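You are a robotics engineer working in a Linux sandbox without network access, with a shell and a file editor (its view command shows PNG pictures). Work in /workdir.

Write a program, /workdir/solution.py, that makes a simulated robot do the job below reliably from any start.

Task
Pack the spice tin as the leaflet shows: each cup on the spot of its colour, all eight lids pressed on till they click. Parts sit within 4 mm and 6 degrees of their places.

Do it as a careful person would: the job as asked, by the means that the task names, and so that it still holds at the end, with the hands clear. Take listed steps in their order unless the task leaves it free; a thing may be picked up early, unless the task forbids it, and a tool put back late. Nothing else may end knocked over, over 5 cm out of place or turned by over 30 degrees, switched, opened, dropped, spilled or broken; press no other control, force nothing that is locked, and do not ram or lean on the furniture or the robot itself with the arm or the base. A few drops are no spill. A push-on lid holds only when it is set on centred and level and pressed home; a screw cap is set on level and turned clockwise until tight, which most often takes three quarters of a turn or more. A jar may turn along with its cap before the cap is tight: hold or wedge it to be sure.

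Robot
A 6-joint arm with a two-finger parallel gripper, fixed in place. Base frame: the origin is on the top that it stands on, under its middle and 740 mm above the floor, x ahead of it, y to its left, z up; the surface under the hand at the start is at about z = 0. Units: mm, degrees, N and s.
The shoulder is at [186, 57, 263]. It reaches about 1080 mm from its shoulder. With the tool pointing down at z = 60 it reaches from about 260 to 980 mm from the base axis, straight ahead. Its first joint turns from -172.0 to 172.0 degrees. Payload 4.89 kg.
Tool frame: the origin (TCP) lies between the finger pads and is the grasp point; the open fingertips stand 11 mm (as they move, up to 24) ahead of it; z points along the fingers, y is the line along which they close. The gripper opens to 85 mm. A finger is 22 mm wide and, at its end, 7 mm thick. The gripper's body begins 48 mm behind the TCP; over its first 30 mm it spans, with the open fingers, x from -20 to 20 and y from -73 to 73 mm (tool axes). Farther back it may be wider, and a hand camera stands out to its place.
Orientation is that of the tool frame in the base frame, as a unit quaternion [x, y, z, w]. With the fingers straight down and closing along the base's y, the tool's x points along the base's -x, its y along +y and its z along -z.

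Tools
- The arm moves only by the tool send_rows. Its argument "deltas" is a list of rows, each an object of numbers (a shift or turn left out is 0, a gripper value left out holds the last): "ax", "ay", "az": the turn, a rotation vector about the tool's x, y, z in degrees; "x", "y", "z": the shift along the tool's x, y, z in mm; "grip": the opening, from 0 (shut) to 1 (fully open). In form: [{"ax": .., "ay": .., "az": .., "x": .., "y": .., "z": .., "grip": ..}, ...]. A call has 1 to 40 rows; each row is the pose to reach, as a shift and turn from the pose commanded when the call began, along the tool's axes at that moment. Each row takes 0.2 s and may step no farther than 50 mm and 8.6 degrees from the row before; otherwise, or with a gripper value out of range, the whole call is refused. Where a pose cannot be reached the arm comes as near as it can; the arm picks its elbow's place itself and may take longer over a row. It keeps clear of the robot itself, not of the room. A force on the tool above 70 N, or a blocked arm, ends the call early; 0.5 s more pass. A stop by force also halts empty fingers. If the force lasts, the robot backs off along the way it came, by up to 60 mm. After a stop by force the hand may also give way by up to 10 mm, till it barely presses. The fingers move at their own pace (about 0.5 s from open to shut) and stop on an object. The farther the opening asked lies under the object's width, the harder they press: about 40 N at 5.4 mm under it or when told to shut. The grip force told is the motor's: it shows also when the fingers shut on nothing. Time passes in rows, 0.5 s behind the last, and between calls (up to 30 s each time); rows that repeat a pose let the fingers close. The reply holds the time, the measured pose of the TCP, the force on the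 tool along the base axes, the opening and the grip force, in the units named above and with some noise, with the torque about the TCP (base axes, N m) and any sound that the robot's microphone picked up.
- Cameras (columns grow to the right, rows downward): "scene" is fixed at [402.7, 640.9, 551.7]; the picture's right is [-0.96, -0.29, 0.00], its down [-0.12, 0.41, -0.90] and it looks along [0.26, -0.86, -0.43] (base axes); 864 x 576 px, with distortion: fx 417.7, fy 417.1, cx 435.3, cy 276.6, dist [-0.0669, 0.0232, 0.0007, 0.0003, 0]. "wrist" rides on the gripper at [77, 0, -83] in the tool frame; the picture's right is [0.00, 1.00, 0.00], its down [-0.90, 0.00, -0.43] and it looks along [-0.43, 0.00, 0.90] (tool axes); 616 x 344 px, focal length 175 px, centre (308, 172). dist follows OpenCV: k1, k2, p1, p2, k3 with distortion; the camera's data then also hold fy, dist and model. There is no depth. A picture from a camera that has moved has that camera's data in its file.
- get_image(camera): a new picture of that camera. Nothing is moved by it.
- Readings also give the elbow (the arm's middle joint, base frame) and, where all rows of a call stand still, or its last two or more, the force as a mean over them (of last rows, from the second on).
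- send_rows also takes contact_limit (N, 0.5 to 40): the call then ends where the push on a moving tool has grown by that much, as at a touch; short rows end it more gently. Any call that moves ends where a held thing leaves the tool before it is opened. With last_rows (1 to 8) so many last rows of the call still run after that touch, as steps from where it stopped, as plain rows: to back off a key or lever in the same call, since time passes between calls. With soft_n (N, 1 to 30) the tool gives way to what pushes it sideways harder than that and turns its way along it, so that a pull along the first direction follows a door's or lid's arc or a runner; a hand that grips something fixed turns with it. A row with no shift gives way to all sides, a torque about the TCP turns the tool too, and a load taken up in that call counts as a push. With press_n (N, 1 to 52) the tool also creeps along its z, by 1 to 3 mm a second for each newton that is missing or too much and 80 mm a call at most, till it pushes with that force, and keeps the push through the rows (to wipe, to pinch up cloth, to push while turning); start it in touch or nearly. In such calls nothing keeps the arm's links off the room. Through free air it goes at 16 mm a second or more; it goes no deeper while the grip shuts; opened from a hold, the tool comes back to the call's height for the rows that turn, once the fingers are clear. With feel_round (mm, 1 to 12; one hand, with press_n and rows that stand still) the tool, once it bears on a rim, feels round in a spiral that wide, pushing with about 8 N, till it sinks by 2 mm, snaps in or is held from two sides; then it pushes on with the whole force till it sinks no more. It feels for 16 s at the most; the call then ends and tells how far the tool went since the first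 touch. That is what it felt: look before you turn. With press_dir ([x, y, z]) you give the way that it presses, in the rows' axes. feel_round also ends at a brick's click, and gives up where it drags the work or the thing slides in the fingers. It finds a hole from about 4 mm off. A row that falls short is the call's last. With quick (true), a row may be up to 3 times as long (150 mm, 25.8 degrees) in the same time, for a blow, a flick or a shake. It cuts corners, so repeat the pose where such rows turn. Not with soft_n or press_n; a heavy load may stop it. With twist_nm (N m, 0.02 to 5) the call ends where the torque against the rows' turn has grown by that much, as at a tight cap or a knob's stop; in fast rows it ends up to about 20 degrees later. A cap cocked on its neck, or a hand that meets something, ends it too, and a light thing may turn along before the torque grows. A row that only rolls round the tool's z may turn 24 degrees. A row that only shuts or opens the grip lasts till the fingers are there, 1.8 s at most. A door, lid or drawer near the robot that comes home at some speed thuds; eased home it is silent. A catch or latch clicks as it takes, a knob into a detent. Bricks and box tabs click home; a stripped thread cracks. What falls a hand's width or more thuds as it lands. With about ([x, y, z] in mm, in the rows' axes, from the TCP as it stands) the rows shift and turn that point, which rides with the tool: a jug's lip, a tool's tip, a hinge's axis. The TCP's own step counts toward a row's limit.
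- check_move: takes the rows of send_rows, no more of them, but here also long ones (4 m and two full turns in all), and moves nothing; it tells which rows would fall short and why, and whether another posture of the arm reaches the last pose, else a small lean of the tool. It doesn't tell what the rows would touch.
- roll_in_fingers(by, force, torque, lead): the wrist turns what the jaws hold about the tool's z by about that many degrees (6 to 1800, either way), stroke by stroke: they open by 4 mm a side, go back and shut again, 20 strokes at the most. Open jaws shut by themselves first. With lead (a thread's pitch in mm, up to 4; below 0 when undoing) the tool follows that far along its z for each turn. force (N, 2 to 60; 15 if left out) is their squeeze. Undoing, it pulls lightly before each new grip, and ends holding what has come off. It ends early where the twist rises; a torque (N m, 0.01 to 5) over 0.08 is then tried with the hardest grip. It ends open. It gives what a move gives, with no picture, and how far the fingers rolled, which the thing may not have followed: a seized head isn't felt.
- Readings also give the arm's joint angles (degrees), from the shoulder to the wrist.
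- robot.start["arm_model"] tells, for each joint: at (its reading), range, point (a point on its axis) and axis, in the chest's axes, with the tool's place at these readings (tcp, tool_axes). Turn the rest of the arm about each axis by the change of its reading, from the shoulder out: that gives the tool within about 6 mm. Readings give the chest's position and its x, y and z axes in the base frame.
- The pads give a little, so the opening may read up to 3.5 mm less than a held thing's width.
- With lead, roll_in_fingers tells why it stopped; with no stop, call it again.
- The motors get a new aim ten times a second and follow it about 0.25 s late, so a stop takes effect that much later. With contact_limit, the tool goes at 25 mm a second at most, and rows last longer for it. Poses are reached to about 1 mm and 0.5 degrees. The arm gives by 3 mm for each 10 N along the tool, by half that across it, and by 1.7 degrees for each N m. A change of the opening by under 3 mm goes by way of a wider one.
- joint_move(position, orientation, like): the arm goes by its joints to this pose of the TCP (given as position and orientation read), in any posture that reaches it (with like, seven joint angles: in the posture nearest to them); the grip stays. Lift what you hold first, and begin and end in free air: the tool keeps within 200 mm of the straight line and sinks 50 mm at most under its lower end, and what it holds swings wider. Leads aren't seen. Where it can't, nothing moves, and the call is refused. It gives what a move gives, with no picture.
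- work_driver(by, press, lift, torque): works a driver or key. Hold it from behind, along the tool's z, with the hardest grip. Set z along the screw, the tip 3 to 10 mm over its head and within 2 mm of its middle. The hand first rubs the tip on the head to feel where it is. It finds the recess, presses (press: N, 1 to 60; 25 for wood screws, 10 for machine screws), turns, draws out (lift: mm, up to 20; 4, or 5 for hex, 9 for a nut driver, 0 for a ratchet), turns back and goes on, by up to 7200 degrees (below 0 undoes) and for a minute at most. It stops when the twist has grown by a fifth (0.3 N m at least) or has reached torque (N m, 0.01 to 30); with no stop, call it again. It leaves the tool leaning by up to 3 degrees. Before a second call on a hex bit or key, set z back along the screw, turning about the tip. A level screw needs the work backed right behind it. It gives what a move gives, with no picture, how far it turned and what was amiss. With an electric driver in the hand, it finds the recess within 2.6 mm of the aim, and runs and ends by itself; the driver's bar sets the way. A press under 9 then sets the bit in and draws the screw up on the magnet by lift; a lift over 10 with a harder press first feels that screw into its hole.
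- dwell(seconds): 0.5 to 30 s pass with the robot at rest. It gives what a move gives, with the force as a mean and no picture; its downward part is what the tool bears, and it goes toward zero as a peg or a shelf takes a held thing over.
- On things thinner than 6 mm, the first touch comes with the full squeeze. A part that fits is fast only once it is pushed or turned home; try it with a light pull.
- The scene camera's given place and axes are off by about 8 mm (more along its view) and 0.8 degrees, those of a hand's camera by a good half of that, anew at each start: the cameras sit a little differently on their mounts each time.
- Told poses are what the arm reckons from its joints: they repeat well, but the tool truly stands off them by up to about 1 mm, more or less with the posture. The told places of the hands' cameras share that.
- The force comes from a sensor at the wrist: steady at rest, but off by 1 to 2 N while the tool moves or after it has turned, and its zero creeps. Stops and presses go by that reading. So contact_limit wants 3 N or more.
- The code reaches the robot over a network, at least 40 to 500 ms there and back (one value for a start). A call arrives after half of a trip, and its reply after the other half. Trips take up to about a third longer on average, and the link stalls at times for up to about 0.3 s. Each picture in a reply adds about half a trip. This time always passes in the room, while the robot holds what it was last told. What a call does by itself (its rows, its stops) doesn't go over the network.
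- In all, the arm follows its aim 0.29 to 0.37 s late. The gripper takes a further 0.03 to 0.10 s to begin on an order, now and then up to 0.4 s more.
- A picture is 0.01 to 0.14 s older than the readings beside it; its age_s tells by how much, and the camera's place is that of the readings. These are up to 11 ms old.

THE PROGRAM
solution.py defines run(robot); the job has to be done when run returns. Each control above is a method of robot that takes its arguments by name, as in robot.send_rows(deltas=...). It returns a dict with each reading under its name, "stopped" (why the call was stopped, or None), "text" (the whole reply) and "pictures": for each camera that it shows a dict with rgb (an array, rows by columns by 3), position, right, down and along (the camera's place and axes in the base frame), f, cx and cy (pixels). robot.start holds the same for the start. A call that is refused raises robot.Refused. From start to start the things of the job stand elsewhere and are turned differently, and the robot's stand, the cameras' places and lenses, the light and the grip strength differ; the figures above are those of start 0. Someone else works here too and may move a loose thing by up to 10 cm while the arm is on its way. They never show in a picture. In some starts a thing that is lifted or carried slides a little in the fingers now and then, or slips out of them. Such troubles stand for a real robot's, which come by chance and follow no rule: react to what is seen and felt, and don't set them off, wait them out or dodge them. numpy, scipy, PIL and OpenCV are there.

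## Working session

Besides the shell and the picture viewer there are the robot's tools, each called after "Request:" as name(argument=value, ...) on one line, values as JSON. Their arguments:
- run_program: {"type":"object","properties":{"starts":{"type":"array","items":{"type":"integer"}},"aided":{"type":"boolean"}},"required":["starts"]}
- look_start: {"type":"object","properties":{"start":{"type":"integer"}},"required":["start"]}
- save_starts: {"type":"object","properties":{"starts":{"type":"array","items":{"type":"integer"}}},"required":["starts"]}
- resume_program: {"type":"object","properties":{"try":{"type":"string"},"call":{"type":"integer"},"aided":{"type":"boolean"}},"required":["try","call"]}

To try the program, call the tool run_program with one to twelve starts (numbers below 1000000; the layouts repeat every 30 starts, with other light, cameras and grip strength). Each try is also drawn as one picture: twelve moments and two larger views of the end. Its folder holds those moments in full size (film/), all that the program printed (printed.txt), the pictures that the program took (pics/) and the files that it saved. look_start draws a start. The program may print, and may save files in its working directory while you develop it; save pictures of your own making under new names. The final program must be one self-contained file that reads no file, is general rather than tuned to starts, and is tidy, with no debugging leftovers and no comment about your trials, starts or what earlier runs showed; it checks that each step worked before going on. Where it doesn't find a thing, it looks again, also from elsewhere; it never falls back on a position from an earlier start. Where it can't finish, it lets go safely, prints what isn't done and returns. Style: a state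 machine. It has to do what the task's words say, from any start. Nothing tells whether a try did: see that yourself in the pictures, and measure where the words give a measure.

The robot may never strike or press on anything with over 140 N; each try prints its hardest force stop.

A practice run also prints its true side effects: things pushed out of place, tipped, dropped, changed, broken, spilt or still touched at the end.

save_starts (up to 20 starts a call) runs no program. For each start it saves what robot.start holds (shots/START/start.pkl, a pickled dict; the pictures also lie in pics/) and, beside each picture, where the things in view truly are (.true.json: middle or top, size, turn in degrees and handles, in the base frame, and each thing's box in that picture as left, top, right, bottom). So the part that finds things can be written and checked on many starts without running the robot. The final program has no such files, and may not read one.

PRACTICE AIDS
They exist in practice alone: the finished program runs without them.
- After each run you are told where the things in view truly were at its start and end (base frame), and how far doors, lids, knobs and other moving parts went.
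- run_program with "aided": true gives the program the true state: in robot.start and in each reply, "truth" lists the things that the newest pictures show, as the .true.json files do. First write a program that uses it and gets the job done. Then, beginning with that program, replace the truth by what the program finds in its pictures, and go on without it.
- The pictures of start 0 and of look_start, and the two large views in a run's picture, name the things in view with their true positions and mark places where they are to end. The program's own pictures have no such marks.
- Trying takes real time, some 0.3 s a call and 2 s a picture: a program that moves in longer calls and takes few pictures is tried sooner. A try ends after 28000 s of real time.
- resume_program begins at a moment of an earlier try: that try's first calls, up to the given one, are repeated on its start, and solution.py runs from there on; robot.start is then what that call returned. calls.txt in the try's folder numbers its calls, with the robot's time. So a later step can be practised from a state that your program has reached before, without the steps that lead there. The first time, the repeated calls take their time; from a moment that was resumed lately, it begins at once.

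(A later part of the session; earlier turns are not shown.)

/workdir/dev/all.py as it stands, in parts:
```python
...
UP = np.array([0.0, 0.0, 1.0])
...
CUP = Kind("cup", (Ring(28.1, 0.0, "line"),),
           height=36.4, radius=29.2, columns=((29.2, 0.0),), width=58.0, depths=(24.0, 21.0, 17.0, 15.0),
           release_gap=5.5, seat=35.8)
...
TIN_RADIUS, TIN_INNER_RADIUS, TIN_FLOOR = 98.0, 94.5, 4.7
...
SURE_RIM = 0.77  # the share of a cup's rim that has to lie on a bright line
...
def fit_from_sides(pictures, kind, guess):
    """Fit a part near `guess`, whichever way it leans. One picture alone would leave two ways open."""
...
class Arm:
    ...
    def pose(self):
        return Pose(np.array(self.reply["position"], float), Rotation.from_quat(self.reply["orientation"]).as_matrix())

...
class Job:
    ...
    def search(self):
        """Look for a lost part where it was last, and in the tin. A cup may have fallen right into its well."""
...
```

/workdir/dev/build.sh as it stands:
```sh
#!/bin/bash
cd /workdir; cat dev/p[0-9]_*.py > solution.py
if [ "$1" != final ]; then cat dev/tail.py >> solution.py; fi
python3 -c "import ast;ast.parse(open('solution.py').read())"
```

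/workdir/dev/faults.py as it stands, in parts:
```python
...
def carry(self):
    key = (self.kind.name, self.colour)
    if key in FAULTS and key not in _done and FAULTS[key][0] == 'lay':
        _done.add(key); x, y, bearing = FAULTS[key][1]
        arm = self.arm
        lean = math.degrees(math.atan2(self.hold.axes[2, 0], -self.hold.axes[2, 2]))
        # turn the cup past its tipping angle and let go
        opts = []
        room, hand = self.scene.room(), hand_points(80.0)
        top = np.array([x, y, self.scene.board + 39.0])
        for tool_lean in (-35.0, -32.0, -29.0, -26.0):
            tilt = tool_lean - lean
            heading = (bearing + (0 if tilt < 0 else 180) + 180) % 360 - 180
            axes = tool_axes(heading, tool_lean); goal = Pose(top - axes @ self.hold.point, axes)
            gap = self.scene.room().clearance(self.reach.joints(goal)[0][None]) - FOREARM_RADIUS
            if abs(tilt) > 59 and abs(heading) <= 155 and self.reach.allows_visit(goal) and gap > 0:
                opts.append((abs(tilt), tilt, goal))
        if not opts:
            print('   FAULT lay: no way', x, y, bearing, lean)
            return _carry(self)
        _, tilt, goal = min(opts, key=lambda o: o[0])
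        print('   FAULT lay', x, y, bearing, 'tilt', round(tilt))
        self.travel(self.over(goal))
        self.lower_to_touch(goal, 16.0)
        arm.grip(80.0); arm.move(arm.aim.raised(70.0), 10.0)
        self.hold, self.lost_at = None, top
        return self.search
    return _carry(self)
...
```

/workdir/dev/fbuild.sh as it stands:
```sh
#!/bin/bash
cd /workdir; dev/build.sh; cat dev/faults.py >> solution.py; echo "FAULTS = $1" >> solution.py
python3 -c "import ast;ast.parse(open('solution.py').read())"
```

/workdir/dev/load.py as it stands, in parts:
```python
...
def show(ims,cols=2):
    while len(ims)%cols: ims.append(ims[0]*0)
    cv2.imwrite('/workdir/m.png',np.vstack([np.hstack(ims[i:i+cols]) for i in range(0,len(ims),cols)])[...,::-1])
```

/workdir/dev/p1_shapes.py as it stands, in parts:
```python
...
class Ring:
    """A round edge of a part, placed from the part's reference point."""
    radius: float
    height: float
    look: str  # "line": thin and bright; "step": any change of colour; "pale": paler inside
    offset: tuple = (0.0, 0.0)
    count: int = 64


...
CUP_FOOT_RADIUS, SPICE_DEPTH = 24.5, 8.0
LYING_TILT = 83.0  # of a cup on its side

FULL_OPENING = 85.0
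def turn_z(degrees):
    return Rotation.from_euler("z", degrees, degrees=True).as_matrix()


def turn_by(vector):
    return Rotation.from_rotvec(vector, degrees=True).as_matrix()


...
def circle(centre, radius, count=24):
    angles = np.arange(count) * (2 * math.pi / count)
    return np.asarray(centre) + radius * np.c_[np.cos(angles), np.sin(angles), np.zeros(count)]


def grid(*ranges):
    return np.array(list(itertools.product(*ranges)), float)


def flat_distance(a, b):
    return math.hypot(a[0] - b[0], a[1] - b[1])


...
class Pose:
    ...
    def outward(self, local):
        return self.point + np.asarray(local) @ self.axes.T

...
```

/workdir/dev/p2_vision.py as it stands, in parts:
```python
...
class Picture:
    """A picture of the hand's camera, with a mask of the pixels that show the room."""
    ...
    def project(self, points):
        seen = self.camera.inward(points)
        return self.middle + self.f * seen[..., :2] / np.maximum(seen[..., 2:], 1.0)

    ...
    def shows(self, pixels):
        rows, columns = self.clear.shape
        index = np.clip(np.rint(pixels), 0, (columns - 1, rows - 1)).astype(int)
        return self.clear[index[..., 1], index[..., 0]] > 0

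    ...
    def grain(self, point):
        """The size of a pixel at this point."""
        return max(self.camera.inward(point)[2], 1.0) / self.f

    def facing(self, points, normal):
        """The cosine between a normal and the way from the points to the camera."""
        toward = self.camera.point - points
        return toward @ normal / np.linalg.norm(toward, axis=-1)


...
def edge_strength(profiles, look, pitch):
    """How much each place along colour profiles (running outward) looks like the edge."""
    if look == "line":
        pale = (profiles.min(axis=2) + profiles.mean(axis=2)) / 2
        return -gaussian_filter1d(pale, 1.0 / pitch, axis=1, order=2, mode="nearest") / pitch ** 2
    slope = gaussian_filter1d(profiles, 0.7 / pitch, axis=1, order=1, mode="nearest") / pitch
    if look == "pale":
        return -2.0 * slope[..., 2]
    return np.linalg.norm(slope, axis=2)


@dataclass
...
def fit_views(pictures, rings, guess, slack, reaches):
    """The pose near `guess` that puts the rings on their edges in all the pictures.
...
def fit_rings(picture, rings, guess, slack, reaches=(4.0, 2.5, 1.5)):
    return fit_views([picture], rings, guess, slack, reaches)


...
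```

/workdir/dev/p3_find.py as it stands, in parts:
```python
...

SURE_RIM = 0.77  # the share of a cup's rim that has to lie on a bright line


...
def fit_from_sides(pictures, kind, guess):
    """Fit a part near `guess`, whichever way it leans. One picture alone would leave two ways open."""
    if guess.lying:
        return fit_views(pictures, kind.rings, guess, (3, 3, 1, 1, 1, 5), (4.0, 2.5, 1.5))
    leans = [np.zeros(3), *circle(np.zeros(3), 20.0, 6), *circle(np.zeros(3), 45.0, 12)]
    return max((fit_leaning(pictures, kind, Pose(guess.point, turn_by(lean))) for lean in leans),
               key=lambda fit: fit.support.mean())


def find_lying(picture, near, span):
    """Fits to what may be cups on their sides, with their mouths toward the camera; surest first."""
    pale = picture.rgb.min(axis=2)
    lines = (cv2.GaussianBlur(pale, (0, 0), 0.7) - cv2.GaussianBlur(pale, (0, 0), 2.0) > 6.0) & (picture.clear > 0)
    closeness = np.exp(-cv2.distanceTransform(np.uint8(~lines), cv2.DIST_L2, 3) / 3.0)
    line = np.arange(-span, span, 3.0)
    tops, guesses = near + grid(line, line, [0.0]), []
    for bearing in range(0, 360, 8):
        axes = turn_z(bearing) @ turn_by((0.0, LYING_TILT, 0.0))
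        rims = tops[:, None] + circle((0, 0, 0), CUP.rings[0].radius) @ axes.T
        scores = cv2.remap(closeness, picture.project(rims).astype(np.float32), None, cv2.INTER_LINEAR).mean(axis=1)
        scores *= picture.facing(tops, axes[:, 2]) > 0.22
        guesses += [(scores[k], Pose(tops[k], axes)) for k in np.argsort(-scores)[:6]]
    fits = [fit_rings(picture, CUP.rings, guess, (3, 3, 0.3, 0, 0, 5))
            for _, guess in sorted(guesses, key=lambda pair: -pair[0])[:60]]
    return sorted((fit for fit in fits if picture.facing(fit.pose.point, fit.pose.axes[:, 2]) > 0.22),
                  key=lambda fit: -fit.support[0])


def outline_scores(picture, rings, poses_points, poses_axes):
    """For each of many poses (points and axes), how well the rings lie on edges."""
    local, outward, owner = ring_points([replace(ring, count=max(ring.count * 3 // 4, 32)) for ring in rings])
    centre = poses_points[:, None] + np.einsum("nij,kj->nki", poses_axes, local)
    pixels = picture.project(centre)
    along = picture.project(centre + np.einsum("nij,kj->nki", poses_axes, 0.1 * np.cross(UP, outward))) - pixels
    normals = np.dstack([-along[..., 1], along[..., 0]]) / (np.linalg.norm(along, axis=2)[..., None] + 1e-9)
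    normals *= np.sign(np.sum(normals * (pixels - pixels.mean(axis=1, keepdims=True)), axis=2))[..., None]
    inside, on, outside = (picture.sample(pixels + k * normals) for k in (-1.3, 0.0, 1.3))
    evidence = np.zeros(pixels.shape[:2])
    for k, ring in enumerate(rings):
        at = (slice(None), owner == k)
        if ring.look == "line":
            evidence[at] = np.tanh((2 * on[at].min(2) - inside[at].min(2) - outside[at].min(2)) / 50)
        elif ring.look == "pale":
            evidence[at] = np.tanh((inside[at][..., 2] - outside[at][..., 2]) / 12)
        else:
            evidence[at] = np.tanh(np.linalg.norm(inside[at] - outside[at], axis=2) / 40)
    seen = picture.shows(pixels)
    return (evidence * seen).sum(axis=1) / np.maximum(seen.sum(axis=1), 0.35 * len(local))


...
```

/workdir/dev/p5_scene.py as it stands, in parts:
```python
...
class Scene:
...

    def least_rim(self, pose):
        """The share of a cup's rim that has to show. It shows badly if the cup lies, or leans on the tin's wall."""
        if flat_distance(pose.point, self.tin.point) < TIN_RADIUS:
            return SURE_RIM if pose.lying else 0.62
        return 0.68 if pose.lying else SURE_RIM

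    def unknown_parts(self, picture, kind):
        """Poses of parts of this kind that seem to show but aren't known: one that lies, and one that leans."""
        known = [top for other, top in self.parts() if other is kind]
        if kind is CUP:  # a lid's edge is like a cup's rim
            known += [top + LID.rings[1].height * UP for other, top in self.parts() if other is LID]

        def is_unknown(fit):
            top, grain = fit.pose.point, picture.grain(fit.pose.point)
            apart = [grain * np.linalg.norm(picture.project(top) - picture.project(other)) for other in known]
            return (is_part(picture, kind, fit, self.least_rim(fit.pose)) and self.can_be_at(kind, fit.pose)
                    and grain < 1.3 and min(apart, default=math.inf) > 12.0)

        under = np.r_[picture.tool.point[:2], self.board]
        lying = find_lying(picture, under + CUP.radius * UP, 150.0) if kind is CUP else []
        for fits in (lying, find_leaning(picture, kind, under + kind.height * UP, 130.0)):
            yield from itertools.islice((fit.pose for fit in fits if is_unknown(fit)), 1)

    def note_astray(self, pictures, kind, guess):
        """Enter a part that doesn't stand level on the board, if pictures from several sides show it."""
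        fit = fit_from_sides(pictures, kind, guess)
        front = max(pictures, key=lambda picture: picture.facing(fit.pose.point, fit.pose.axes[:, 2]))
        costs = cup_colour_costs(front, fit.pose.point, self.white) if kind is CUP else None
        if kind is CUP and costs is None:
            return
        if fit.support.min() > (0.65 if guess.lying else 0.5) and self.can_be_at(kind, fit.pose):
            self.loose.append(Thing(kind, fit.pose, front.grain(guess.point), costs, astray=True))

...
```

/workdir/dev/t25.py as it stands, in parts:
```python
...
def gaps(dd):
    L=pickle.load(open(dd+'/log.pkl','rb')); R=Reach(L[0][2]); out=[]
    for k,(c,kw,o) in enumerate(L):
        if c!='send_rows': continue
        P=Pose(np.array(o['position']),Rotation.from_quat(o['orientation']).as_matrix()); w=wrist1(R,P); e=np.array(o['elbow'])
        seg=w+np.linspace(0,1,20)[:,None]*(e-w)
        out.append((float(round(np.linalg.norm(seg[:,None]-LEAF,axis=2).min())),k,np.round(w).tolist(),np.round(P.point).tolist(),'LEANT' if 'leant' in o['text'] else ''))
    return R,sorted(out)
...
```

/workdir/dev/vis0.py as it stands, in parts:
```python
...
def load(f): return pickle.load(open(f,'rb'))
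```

View /workdir/m.png

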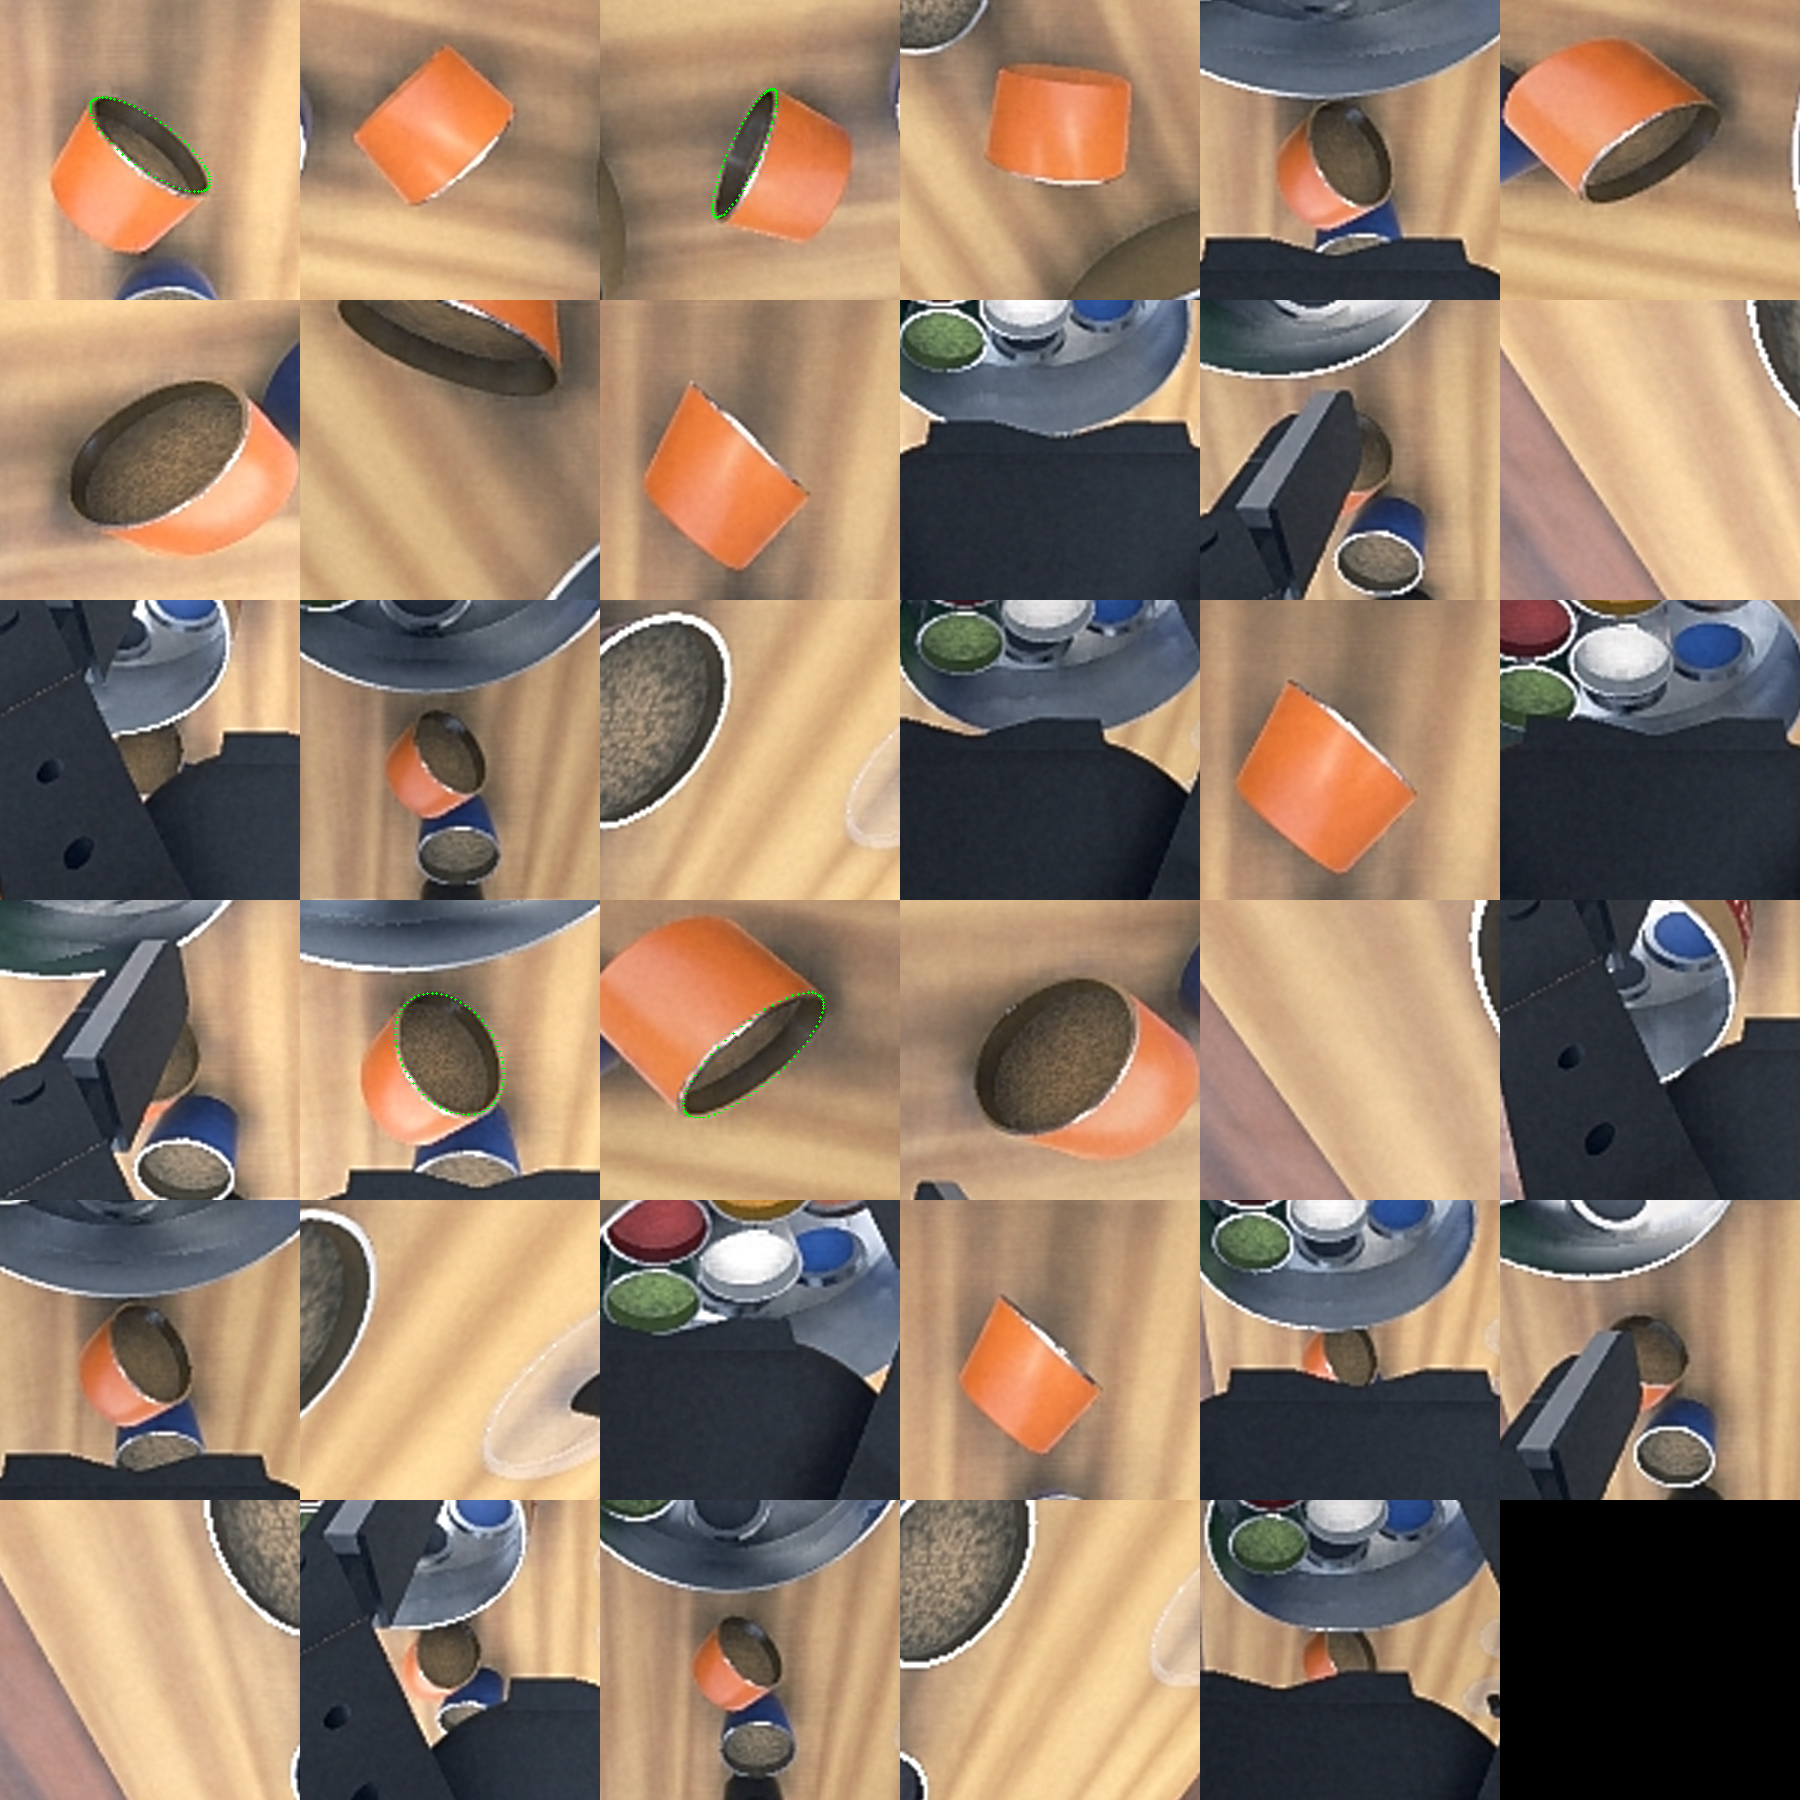

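```bash
cd /workdir; cp -r dev/p?_*.py /tmp/; python3 - <<'EOF'
p='dev/p1_shapes.py'; s=open(p).read()
s=s.replace('''    look: str  # "line": thin and bright; "step": any change of colour; "pale": paler inside
''','''    look: str  # "line": thin and bright; "step": any change of colour; "pale" or "dark": so inside
''')
s=s.replace('''LYING_TILT = 83.0  # of a cup on its side
''','''
# Of a cup on its side, the rim is partly in shadow; what shows well is its dark mouth.
LYING_TILT, MOUTH = 83.0, Ring(27.4, 0.0, "dark")
''')
open(p,'w').write(s)
p='dev/p2_vision.py'; s=open(p).read()
s=s.replace('''        return -2.0 * slope[..., 2]
''','''        return -2.0 * slope[..., 2]
    if look == "dark":
        return slope.mean(axis=2)
''')
open(p,'w').write(s)
p='dev/p3_find.py'; s=open(p).read()
old=s[s.index("def find_lying("):s.index("def outline_scores(")]
new='''def find_lying(picture, near, span):
    """Fits to what may be cups on their sides, with their mouths toward the camera; surest first."""
    grey = cv2.GaussianBlur(np.log(picture.rgb.mean(axis=2) + 10.0), (0, 0), 1.0)
    line = np.arange(-span, span, 3.0)
    places, guesses = near + grid(line, line, [0.0]), []
    places = places[picture.shows(picture.project(places))]
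    for bearing in range(0, 360, 8):
        axes = turn_z(bearing) @ turn_by((0.0, LYING_TILT, 0.0))
        tops = places[picture.facing(places, axes[:, 2]) > LEAST_FACING]
        if len(tops):
            rims = (picture.project(tops[:, None] + circle((0, 0, 0), MOUTH.radius + gap) @ axes.T) for gap in (-3, 3))
            inside, outside = (cv2.remap(grey, rim.astype(np.float32), None, cv2.INTER_LINEAR) for rim in rims)
            scores = np.tanh(5.0 * (outside - inside)).mean(axis=1)
            guesses += [(scores[k], Pose(tops[k], axes)) for k in np.argsort(-scores)[:6]]
    fits = [fit_rings(picture, (MOUTH,), guess, (3, 3, 0.3, 0, 0, 5))
            for _, guess in sorted(guesses, key=lambda pair: -pair[0])[:40]]
    return sorted((fit for fit in fits if picture.facing(fit.pose.point, fit.pose.axes[:, 2]) > LEAST_FACING),
                  key=lambda fit: -fit.support[0])


'''
s=s.replace(old,new)
s=s.replace("return fit_views(pictures, kind.rings, guess, (3, 3, 1, 1, 1, 5), (4.0, 2.5, 1.5))","return fit_views(pictures, (MOUTH,), guess, (3, 3, 1, 1, 1, 5), (4.0, 2.5, 1.5))")
s=s.replace('''SURE_RIM = 0.77  # the share of a cup's rim that has to lie on a bright line
''','''SURE_RIM = 0.77  # the share of a cup's rim that has to lie on an edge
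LEAST_FACING = 0.22  # the mouth of a lying cup is seen no flatter than this (a cosine)
''')
open(p,'w').write(s)
EOF
cat > dev/t32.py <<'EOF'
exec(open('/workdir/dev/load.py').read())
import re
def pics(d):
    L=pickle.load(open(d+'/log.pkl','rb'))
    mount=np.array(eval(re.search(r'mount (\[.*?\])',open(d+'/trace.txt').read()).group(1)))
    for n in range(len(L)):
        if L[n][0]!='get_image': continue
        o=L[n][2]; s=next(L[k][2] for k in range(n,0,-1) if L[k][0]=='send_rows')
        p=Picture(o['pictures']['wrist'],mount,Pose(np.array(s['position']),Rotation.from_quat(s['orientation']).as_matrix()),s['gripper_width'])
        t=o.get('truth'); p.T=(t['things'] if isinstance(t,dict) else t) or []
        yield n,p,s['gripper_width']
if __name__=='__main__':
  for d in sys.argv[1:]:
    print('==',d)
    for n,p,w in pics(d):
        ly=[t for t in p.T if 'cup' in t['name'] and t['tilt']>70]
        if not ly or w<80: continue
        t0=time.process_time(); fits=find_lying(p,np.r_[p.tool.point[:2],41.8],200.); dt=time.process_time()-t0
        good,bad=[],[]
        for f in fits:
            mid=f.pose.outward((0,0,-18.2)); t=min(ly,key=lambda t:flat_distance(t['centre'],mid)); e=flat_distance(t['centre'],mid)
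            if f.in_view[0]>0.68: (good if e<8 else bad).append((t['name'].split()[0] if e<8 else np.round(f.pose.point[:2]).tolist(),round(float(f.support[0]),2),round(e,1),'face %.2f grain %.1f'%(p.facing(f.pose.point,f.pose.axes[:,2]),p.grain(f.pose.point))))
        print(n,good[:1],'  BAD',[b for b in bad if b[1]>0.6][:1],'%.1fs'%dt,flush=True)
EOF
(python3 dev/t32.py runs/031_start3694 runs/027_start22 > /tmp/a.txt 2>&1 &  python3 dev/t32.py runs/026_start3694 runs/027_start3694 > /tmp/b.txt 2>&1; wait); cat /tmp/a.txt /tmp/b.txt
```

```text
== runs/031_start3694
110 [('orange', 0.97, 0.6, 'face 0.33 grain 1.2')]   BAD [([954.0, -10.0], 0.62, 95.2, 'face 0.69 grain 1.4')] 1.0s
112 []   BAD [([1048.0, -9.0], 0.97, 186.3, 'face 0.74 grain 1.2')] 0.9s
115 []   BAD [([1048.0, -11.0], 0.77, 185.8, 'face 0.73 grain 1.1')] 1.0s
118 []   BAD [] 0.9s
120 [('orange', 0.89, 1.2, 'face 0.65 grain 1.6')]   BAD [([753.0, -43.0], 0.61, 108.8, 'face 0.61 grain 1.3')] 0.9s
122 [('orange', 0.98, 1.0, 'face 0.35 grain 1.2')]   BAD [] 0.9s
125 [('orange', 0.84, 1.5, 'face 0.70 grain 1.1')]   BAD [] 0.9s
128 [('orange', 0.94, 0.6, 'face 0.32 grain 0.9')]   BAD [] 0.9s
130 []   BAD [([1046.0, -11.0], 0.69, 185.4, 'face 0.68 grain 1.7')] 0.9s
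132 []   BAD [] 1.0s
134 []   BAD [] 1.0s
136 []   BAD [] 1.0s
138 []   BAD [] 1.0s
140 [('orange', 0.94, 1.3, 'face 0.62 grain 1.9')]   BAD [([724.0, -71.0], 0.7, 164.9, 'face 0.26 grain 1.5')] 0.9s
142 []   BAD [([1045.0, -10.0], 0.64, 181.7, 'face 0.69 grain 1.4')] 1.0s
144 []   BAD [([700.0, -210.0], 0.84, 270.1, 'face 0.25 grain 1.9')] 1.0s
146 []   BAD [([1046.0, -10.0], 0.72, 185.7, 'face 0.71 grain 1.5')] 0.9s
148 []   BAD [([714.0, -129.0], 0.67, 201.1, 'face 0.47 grain 1.8')] 0.9s
150 []   BAD [([669.0, -94.0], 0.66, 224.8, 'face 0.75 grain 1.1')] 0.9s
152 [('orange', 0.98, 1.4, 'face 0.67 grain 1.3')]   BAD [] 0.8s
154 [('orange', 1.0, 0.8, 'face 0.29 grain 1.0')]   BAD [] 0.8s
157 [('orange', 0.72, 1.0, 'face 0.69 grain 1.0')]   BAD [] 0.8s
159 []   BAD [([1044.0, -9.0], 0.64, 178.7, 'face 0.68 grain 1.2')] 0.8s
161 []   BAD [] 0.9s
163 [('orange', 0.92, 1.7, 'face 0.66 grain 1.7')]   BAD [] 0.8s
165 []   BAD [([1047.0, -9.0], 1.0, 183.7, 'face 0.76 grain 1.2')] 0.8s
167 []   BAD [([701.0, -210.0], 0.85, 269.7, 'face 0.25 grain 1.7')] 0.8s
169 []   BAD [] 0.9s
171 []   BAD [([676.0, -91.0], 1.0, 197.1, 'face 0.74 grain 2.1')] 0.9s
173 []   BAD [] 0.9s
175 []   BAD [] 0.8s
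177 []   BAD [([499.0, 18.0], 0.72, 393.5, 'face 0.23 grain 1.6')] 0.9s
179 [('orange', 0.92, 1.4, 'face 0.58 grain 2.1')]   BAD [([712.0, -91.0], 0.64, 159.9, 'face 0.32 grain 1.7')] 0.9s
181 []   BAD [] 0.8s
183 []   BAD [([677.0, -89.0], 0.92, 193.8, 'face 0.73 grain 2.1')] 0.9s
== runs/027_start22
34 []   BAD [([1049.0, -21.0], 0.95, 108.6, 'face 0.73 grain 1.3')] 0.8s
37 []   BAD [([1049.0, -21.0], 0.94, 118.5, 'face 0.72 grain 1.4')] 0.9s
40 []   BAD [([863.0, -102.0], 0.74, 235.2, 'face 0.70 grain 1.3')] 0.9s
43 []   BAD [([1162.0, -281.0], 0.61, 195.4, 'face 0.76 grain 1.9')] 0.9s
45 []   BAD [([959.0, -16.0], 0.66, 173.3, 'face 0.76 grain 0.7')] 0.8s
47 []   BAD [([1049.0, -20.0], 0.92, 113.1, 'face 0.77 grain 1.0')] 0.8s
49 []   BAD [([1049.0, -20.0], 0.89, 113.2, 'face 0.77 grain 1.0')] 0.8s
51 []   BAD [([1049.0, -20.0], 0.84, 113.5, 'face 0.77 grain 1.0')] 0.8s
== runs/026_start3694
== runs/027_start3694
146 [('orange', 0.97, 0.6, 'face 0.26 grain 1.2')]   BAD [] 1.1s
149 [('orange', 0.84, 1.4, 'face 0.59 grain 1.1')]   BAD [([957.0, -6.0], 0.7, 92.0, 'face 0.70 grain 1.1')] 1.1s
151 [('orange', 0.97, 0.7, 'face 0.56 grain 1.1')]   BAD [([956.0, -5.0], 0.67, 96.5, 'face 0.79 grain 1.3')] 1.2s
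153 [('orange', 0.66, 0.8, 'face 0.76 grain 0.9')]   BAD [] 1.0s
199 [('blue', 1.0, 1.1, 'face 0.24 grain 1.1')]   BAD [([1051.0, -11.0], 0.69, 180.8, 'face 0.79 grain 1.5')] 0.9s
201 [('blue', 0.84, 1.6, 'face 0.59 grain 1.1')]   BAD [] 0.9s
203 [('blue', 0.97, 1.5, 'face 0.57 grain 1.1')]   BAD [] 0.9s
205 [('blue', 0.69, 1.3, 'face 0.60 grain 0.9')]   BAD [] 0.8s
```

```bash
cd /workdir; python3 - <<'EOF'
p='dev/p5_scene.py'; s=open(p).read()
old=s[s.index("    def least_rim(self, pose):"):s.index("    def unknown_parts(self")]
new='''    def least_rim(self, pose):
        """The share of a cup's rim that has to show. It shows badly if the cup leans on the tin's wall."""
        return 0.62 if flat_distance(pose.point, self.tin.point) < TIN_RADIUS and not pose.lying else SURE_RIM

'''
s=s.replace(old,new).replace("under + CUP.radius * UP, 150.0)","under + CUP.radius * UP, 180.0)").replace("(0.65 if guess.lying else 0.5)","(0.7 if guess.lying else 0.5)")
open(p,'w').write(s)
EOF
grep -ln "025_start3694" dev/t*.py; cat dev/t23.py | head -40
```

```text
dev/t23.py
exec(open('/workdir/dev/load.py').read())
import json
from PIL import Image
L=pickle.load(open('runs/026_start3694/log.pkl','rb'))
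mount=np.array([-2.19, 6.1, -3.19, 0.53, -0.16, -0.04])
s=L[0][2]; tool=Pose(np.array(s['position']),Rotation.from_quat(s['orientation']).as_matrix())
rel=Picture(s['pictures']['wrist'],mount,tool,85).told.relative(tool)
def pic(f):
    j=json.load(open(f[:-4]+'.json')); j['rgb']=np.array(Image.open(f).convert('RGB'))
    told=Pose(np.array(j['position']),np.c_[j['right'],j['down'],j['along']])
    return Picture(j,mount,told.compose(rel),85.)
ims=[]
for f in sorted(glob.glob('runs/025_start3694/pics/*_wrist.png'))[25:]:
    p=pic(f)
    if flat_distance(p.tool.point,(1011,64))>200: continue
    t=time.time(); fits=find_lying(p,np.r_[p.tool.point[:2],12.8+29],150.)
    out=[]
    for q in fits:
        if all(flat_distance(q.pose.point,o.pose.point)>15 for o in out) and q.support[0]>.6: out.append(q)
    print(f[-13:-10],p.tool.point,round(time.time()-t,1),[(np.round(q.pose.outward((0,0,-18.2))).tolist(),round(math.degrees(math.atan2(q.pose.axes[1,2],q.pose.axes[0,2]))),float(round(q.support[0],2)),float(round(q.in_view[0],2)),float(round(p.facing(q.pose.point,q.pose.axes[:,2]),2)),round(float(p.grain(q.pose.point)),1)) for q in out[:4]])
    ims.append(draw(p,[(CUP.rings,q.pose) for q in out if q.support[0]>.77],sc=1))
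show(ims[:12],3)
```

```bash
cd /workdir; sed -i 's/12.8+29\],150\./12.8+29],180./' dev/t23.py; python3 dev/t23.py | cut -c1-260; cat > dev/t33.py <<'EOF'
exec(open('/workdir/dev/t32.py').read().split("if __name__")[0])
# confirmation from two views, for true and for false candidates
for d,a,b,c in (('runs/031_start3694',152,154,157),('runs/027_start3694',146,149,151),('runs/027_start3694',199,201,203)):
    P={n:p for n,p,w in pics(d) if n in (a,b,c)}
    for f in find_lying(P[a],np.r_[P[a].tool.point[:2],41.8],180.)[:1]:
        g=fit_from_sides([P[b],P[c]],CUP,f.pose); print(d,a,f.support,g.support,g.pose.outward((0,0,-18.2)),g.pose.tilt,[t['centre'] for t in P[a].T if t['tilt']>70 and 'cup' in t['name']])
EOF
python3 dev/t33.py
```

```text
088 [1040.74   79.49   52.84] 0.7 []
093 [1037.1    77.37  152.65] 0.8 [([1012.0, 63.0, 40.0], -152, 1.0, 1.0, 0.33, 0.9), ([1059.0, -21.0, 40.0], 143, 0.66, 1.0, 0.71, 1.1)]
097 [956.65  71.44 152.66] 0.8 [([1011.0, 64.0, 40.0], -152, 1.0, 1.0, 0.34, 1.2), ([865.0, 144.0, 40.0], -89, 0.69, 0.55, 0.59, 1.4)]
101 [957.68  70.42 152.94] 0.8 [([953.0, -28.0, 40.0], 83, 0.7, 1.0, 0.7, 1.4), ([1044.0, -7.0, 40.0], 136, 0.63, 0.77, 0.66, 1.3)]
131 [959.72 -49.63 203.51] 1.1 [([1012.0, 64.0, 40.0], -152, 1.0, 1.0, 0.64, 1.5), ([1063.0, -6.0, 40.0], -167, 0.66, 1.0, 0.68, 1.7)]
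138 [1036.46   76.77  202.5 ] 1.0 [([1012.0, 64.0, 40.0], -152, 1.0, 1.0, 0.31, 1.1)]
145 [1026.59 -123.55  203.25] 1.1 [([1012.0, 64.0, 40.0], -152, 1.0, 1.0, 0.58, 1.2), ([1057.0, 2.0, 40.0], -127, 0.67, 1.0, 0.68, 1.4)]
149 [958.89 -51.52 162.79] 1.0 [([1012.0, 64.0, 40.0], -152, 1.0, 0.86, 0.66, 1.4), ([1063.0, -5.0, 40.0], -161, 0.7, 1.0, 0.71, 1.5)]
152 [993.08  49.96 123.47] 1.0 [([1012.0, 64.0, 40.0], -152, 0.97, 1.0, 0.55, 1.0), ([1065.0, -18.0, 40.0], 160, 0.91, 0.72, 0.77, 1.2)]
154 [952.34  47.78 123.68] 1.0 [([1011.0, 64.0, 40.0], -152, 1.0, 1.0, 0.43, 1.1), ([853.0, -110.0, 40.0], 40, 0.74, 0.53, 0.68, 0.7)]
157 [953.27  47.42 123.48] 1.0 [([1056.0, -28.0, 40.0], 123, 0.85, 0.53, 0.76, 1.2), ([954.0, -27.0, 40.0], 83, 0.66, 1.0, 0.7, 1.2)]
172 [1036.01   76.04  163.44] 1.1 [([1011.0, 64.0, 40.0], -152, 1.0, 1.0, 0.33, 1.0), ([1058.0, -21.0, 40.0], 139, 0.64, 1.0, 0.68, 1.2)]
174 [1060.57   86.67  185.97] 1.0 [([1011.0, 63.0, 40.0], -152, 1.0, 1.0, 0.23, 0.9)]
178 [941.03  75.74 184.96] 1.1 [([1011.0, 64.0, 40.0], -152, 1.0, 1.0, 0.36, 1.3), ([771.0, 132.0, 40.0], 31, 0.61, 0.44, 0.32, 1.6)]
181 [941.98  75.16 184.9 ] 1.1 [([1054.0, -27.0, 40.0], 113, 0.96, 0.77, 0.71, 1.5), ([856.0, -27.0, 40.0], 61, 0.78, 0.94, 0.71, 1.6), ([957.0, -33.0, 40.0], 94, 0.69, 1.0, 0.67, 1.6)]
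196 [1026.03 -124.22  162.45] 1.0 [([1060.0, 4.0, 40.0], -135, 1.0, 1.0, 0.76, 1.2), ([1012.0, 65.0, 40.0], -151, 1.0, 1.0, 0.63, 1.0)]
200 [958.18 -51.34 241.83] 1.1 [([1012.0, 64.0, 40.0], -152, 1.0, 1.0, 0.59, 1.7)]
215 [1036.4    75.85  242.07] 1.0 [([1011.0, 64.0, 40.0], -152, 1.0, 1.0, 0.29, 1.2)]
221 [1025.42 -124.7   243.54] 1.0 [([1012.0, 64.0, 40.0], -152, 0.97, 1.0, 0.56, 1.3)]
runs/031_start3694 152 [0.98] [0.95] [879.03 -28.52  40.41] 82.23748407680688 [[879.0, -28.0, 40.0]]
runs/027_start3694 146 [0.97] [0.91] [986.52 -82.51  40.33] 81.9276529954123 [[986.0, -82.0, 40.0]]
runs/027_start3694 199 [1.] [0.96] [889.67   7.09  40.48] 81.94786184454009 [[889.0, 8.0, 40.0]]
```

```bash
cd /workdir; sed -i 's/_, tilt, goal = min(opts, key=lambda o: o\[0\])/_, tilt, goal = max(opts, key=lambda o: o[0])/' dev/faults.py; awk 'length>120{print FILENAME": "FNR}' dev/p*.py; dev/fbuild.sh "{('cup','orange'): ('lay',(880,-20,140)), ('cup','blue'): ('lay',(900,10,-100)), ('cup','black'): ('lay',(900,0,80))}"
```

```text
(no output)
```

Request:
run_program(starts=[3694,22], aided=true)

```text
start 3694: the program ran to its end; ended at 800 s after 422 calls; force stops 0; side effects: none; picture: runs/032_start3694/film.png
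truly, at the start (base frame, mm): spice tin middle [700.0, -35.0, 42.0], turned -180.0 degrees; white spice cup middle [1045.0, -100.0, 30.0], turned -180.0 degrees; yellow spice cup middle [865.0, -10.0, 30.0], turned -180.0 degrees; red spice cup middle [1045.0, 80.0, 30.0], turned -180.0 degrees; green spice cup middle [955.0, -100.0, 30.0], turned -180.0 degrees; black spice cup middle [1045.0, -10.0, 30.0], turned -180.0 degrees; blue spice cup middle [955.0, -10.0, 30.0], turned -180.0 degrees; orange spice cup middle [865.0, -100.0, 30.0], turned -180.0 degrees; small clear lid middle [970.0, 133.0, 22.0], turned -180.0 degrees; small clear lid middle [880.0, 133.0, 22.0], turned -180.0 degrees; small clear lid middle [790.0, 133.0, 22.0], turned -180.0 degrees; small clear lid middle [700.0, 133.0, 22.0], turned -180.0 degrees; small clear lid middle [610.0, 133.0, 22.0], turned -180.0 degrees; small clear lid middle [520.0, 133.0, 22.0], turned -180.0 degrees; small clear lid middle [430.0, 133.0, 22.0], turned -180.0 degrees; large window lid middle [450.0, -35.0, 31.0], turned 180.0 degrees
truly, at the end (base frame, mm): spice tin middle [700.0, -35.0, 42.0], turned -180.0 degrees; white spice cup middle [702.0, -35.0, 34.0], turned 176.0 degrees; yellow spice cup middle [639.0, -36.0, 34.0], turned -179.0 degrees; red spice cup middle [668.0, -90.0, 34.0], turned 40.0 degrees; green spice cup middle [731.0, -90.0, 34.0], turned 180.0 degrees; black spice cup middle [763.0, -36.0, 34.0], turned 42.0 degrees; blue spice cup middle [733.0, 19.0, 34.0], turned 152.0 degrees; orange spice cup middle [670.0, 19.0, 34.0], turned 106.0 degrees; small clear lid middle [733.0, 19.0, 58.0], turned -173.0 degrees; small clear lid middle [639.0, -36.0, 58.0], turned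 180.0 degrees; small clear lid middle [731.0, -90.0, 58.0], turned -180.0 degrees; small clear lid middle [702.0, -35.0, 58.0], turned 180.0 degrees; small clear lid middle [668.0, -90.0, 58.0], turned 180.0 degrees; small clear lid middle [670.0, 19.0, 58.0], turned -179.0 degrees; small clear lid middle [763.0, -36.0, 58.0], turned -180.0 degrees; large window lid middle [700.0, -35.0, 81.0], turned 180.0 degrees
The tin is packed: seven cups on their spots, and all eight lids clicked. cpu 101

start 22: the program ran to its end; ended at 841 s after 444 calls; force stops 0; side effects: none; picture: runs/032_start22/film.png
truly, at the start (base frame, mm): spice tin middle [701.0, -30.0, 42.0], turned 177.0 degrees; white spice cup middle [1043.0, -111.0, 30.0], turned 177.0 degrees; yellow spice cup middle [867.0, -13.0, 30.0], turned 177.0 degrees; red spice cup middle [1051.0, 69.0, 30.0], turned 177.0 degrees; green spice cup middle [953.0, -107.0, 30.0], turned 177.0 degrees; blue spice cup middle [957.0, -17.0, 30.0], turned 177.0 degrees; orange spice cup middle [863.0, -103.0, 30.0], turned 177.0 degrees; small clear lid middle [978.0, 125.0, 22.0], turned 177.0 degrees; small clear lid middle [889.0, 129.0, 22.0], turned 177.0 degrees; small clear lid middle [799.0, 133.0, 22.0], turned 177.0 degrees; small clear lid middle [709.0, 137.0, 22.0], turned 177.0 degrees; small clear lid middle [619.0, 141.0, 22.0], turned 177.0 degrees; small clear lid middle [529.0, 145.0, 22.0], turned 177.0 degrees; small clear lid middle [439.0, 149.0, 22.0], turned 177.0 degrees; large window lid middle [452.0, -19.0, 31.0], turned 177.0 degrees
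truly, at the end (base frame, mm): spice tin middle [702.0, -30.0, 42.0], turned 177.0 degrees; white spice cup middle [702.0, -31.0, 34.0], turned 174.0 degrees; yellow spice cup middle [640.0, -28.0, 34.0], turned 176.0 degrees; red spice cup middle [669.0, -84.0, 34.0], turned 37.0 degrees; green spice cup middle [731.0, -86.0, 34.0], turned 177.0 degrees; black spice cup middle [765.0, -33.0, 34.0], turned 72.0 degrees; blue spice cup middle [735.0, 23.0, 34.0], turned 145.0 degrees; orange spice cup middle [673.0, 26.0, 34.0], turned 104.0 degrees; small clear lid middle [735.0, 23.0, 58.0], turned 177.0 degrees; small clear lid middle [640.0, -28.0, 58.0], turned 177.0 degrees; small clear lid middle [731.0, -86.0, 58.0], turned 177.0 degrees; small clear lid middle [702.0, -31.0, 58.0], turned 178.0 degrees; small clear lid middle [669.0, -84.0, 58.0], turned 177.0 degrees; small clear lid middle [673.0, 26.0, 58.0], turned 177.0 degrees; small clear lid middle [765.0, -33.0, 58.0], turned 177.0 degrees; large window lid middle [702.0, -30.0, 81.0], turned 177.0 degrees
The tin is packed: seven cups on their spots, and all eight lids clicked. cpu 102
```

```bash
cd /workdir; for s in 3694 22; do echo == $s; grep -n "FAULT\|stand_up\|search>\|set_aside\|miss\|recover\|leant\|thud\|out of reach\|body" runs/032_start$s/trace.txt | cut -c1-200; done; python3 - <<'EOF'
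exec(open('/workdir/dev/t25.py').read().split("if __name__")[0])
for dd in ('runs/032_start3694','runs/032_start22'):
    R,g=gaps(dd); print(dd,g[:2])
    L=pickle.load(open(dd+'/log.pkl','rb')); J=np.array([o['joint angles'] for c,kw,o in L if c=='send_rows']); print(J.min(0),J.max(0))
EOF
```

```text
== 3694
38: 94 take>miss 
39: 96 miss>search 
40: 96 search>locate 
43:   FAULT lay 880 -20 140 tilt -70
45:114 search>locate cup [871.9 -16.5  43.1] mid [885.8 -27.9  40.5] tilt 82 true [886. -27.  40.] 83
47:123 take>stand_up 
48:126 stand_up>set_aside 
50:126 set_aside>recover 
51:131 recover>search 
52:131 search>locate 
63:   FAULT lay 900 10 -100 tilt -70
65:166 search>locate cup [885.6   4.1  43.1] mid [889.7  21.7  40.7] tilt 83 true [889.  22.  40.] 83
67:177 take>stand_up 
68:180 stand_up>set_aside 
70:180 set_aside>search 
71:187 search>locate 
82:   FAULT lay 900 0 80 tilt -70
84:223 search>locate cup [901.1   7.   42.2] mid [898.  -10.8  39.9] tilt 83 true [898. -10.  40.] 83
86:236 take>stand_up 
87:239 stand_up>set_aside 
89:239 set_aside>search 
90:246 search>locate 
152:363 carry>recover 
153:365 recover>search 
154:365 search>locate 
== 22
6: 21 take>miss 
7: 23 miss>search 
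8: 23 search>locate 
43:   FAULT lay 880 -20 140 tilt -70
45:113 search>locate cup [865.4 -25.7  42.8] mid [879.6 -36.7  40.2] tilt 82 true [879. -36.  40.] 83
47:121 take>stand_up 
48:124 stand_up>set_aside 
50:124 set_aside>search 
51:132 search>locate 
62:   FAULT lay 900 10 -100 tilt -70
64:167 search>locate cup [907.3  -0.6  42.6] mid [909.8  17.2  40.2] tilt 82 true [909.  18.  40.] 83
66:179 take>stand_up 
67:182 stand_up>set_aside 
69:182 set_aside>search 
70:189 search>locate 
81:   FAULT lay 900 0 80 tilt -70
83:225 search>locate cup [903.1   8.1  42.1] mid [899.9  -9.7  39.8] tilt 83 true [900.  -8.  40.] 83
85:247 take>stand_up 
86:250 stand_up>set_aside 
88:250 set_aside>search 
89:258 search>locate 
93:270 line_up>set_aside slid [ 0.1 -0.1  0.1] tilt 0.3 w 56.7 est-true [ 0.8 -0.7  0.9] tt 0 tin-true [ 0.8 -0.8] gap -1.6
95:271 set_aside>search 
96:278 search>locate 
[[ 920.45 -302.7   279.88]
 [ 524.2  -290.3   276.52]] [[ 964.67 -222.31    0.  ]
 [ 536.82 -200.14    0.  ]]
runs/032_start3694 [(72.0, 165, [742.0, -212.0, 248.0], [901.0, 16.0, 42.0], ''), (74.0, 164, [742.0, -211.0, 249.0], [901.0, 16.0, 42.0], '')]
[ -25.4   -8.6    0.    14.6   59.9   55.  -152.5] [ 29.8  81.2   0.  141.9 172.1 125.  126.6]
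runs/032_start22 [(71.0, 31, [834.0, -217.0, 252.0], [1028.0, -85.0, 43.0], ''), (71.0, 32, [834.0, -218.0, 252.0], [1028.0, -85.0, 44.0], '')]
[ -22.8    3.2    0.    16.7   72.1   55.1 -154. ] [  2.3  81.2   0.  141.5 171.9 125.1 128.8]
```

```bash
cd /workdir; sed -n 45,56p runs/032_start3694/trace.txt | cut -c1-200; dev/build.sh final; mkdir -p dev/old/v6; cp dev/p?_*.py dev/old/v6/; cp solution.py dev/old/v6_final.py; md5sum solution.py; wc -l solution.py; awk 'length>120{print FNR}' solution.py; grep -n -i "open(\|pickle\|truth\|debug\|FAULT\|start [0-9]\|trial\|print(" solution.py; python3 - <<'EOF'
import ast,re,collections
src=open('/workdir/solution.py').read(); t=ast.parse(src)
names=set()
for n in ast.walk(t):
    if isinstance(n,(ast.FunctionDef,ast.ClassDef)): names.add(n.name)
for n in t.body:
    if isinstance(n,ast.Assign):
        for x in ast.walk(n.targets[0]):
            if isinstance(x,ast.Name): names.add(x.id)
    if isinstance(n,(ast.Import,ast.ImportFrom)):
        for a in n.names: names.add(a.name)
print('unused:',[n for n in names if len(re.findall(r'\b'+re.escape(n)+r'\b',src))<2])
EOF
python3 -m pyflakes solution.py 2>&1 | head
```

```text
114 search>locate cup [871.9 -16.5  43.1] mid [885.8 -27.9  40.5] tilt 82 true [886. -27.  40.] 83
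121 locate>take at [871.9 -16.5  43.1] tilt 82 true [886. -27.  40.] head 5->5 lean 50 hold [-5.4  0.  -1. ] depth 45 open 73.0
123 take>stand_up 
126 stand_up>set_aside 
     [131] [859.9 -34.1  90.9] w 0.0 lim 6.0 ['stopped in row 15: the held thing left the tool']
126 set_aside>recover 
131 recover>search 
131 search>locate 
134 locate>take at [860.7 -44.9  49.3] tilt 0 true [861. -45.  30.] head -50->-70 lean 0 hold [-3.   0.   2.5] depth 17 open 73.0
136 take>carry 
141 carry>line_up 
143 line_up>set_down slid [ 0.2 -0.4  0.1] tilt 0.3 w 58.0 est-true [-0.7 -0.3  1.5] tt 0 tin-true [-0.3 -0. ] gap 3.1
60b4574c08a91dddad0b81bbb55fd3c3  solution.py
1655 solution.py
103:    axes: np.ndarray = field(default_factory=lambda: np.eye(3))
999:                    and grain < 1.3 and min(apart, default=math.inf) > 12.0)
1221:            print(f"Not finished: {reason}. Still to do: {', '.join(self.undone()) or 'the last check'}.")
1223:            print("The tin is packed: seven cups on their spots, and all eight lids clicked.")
1255:        return min((thing for thing in self.scene.loose if thing.kind is self.kind), default=None,
1384:            heading = min(gaps, key=lambda h: crampedness(gaps[h]) + 0.004 * abs(h), default=None)
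1406:            print(f"The hand could not be taken clear: {reason}")
1539:                      default=None)
unused: ['numpy']
python3.13: No module named pyflakes
```

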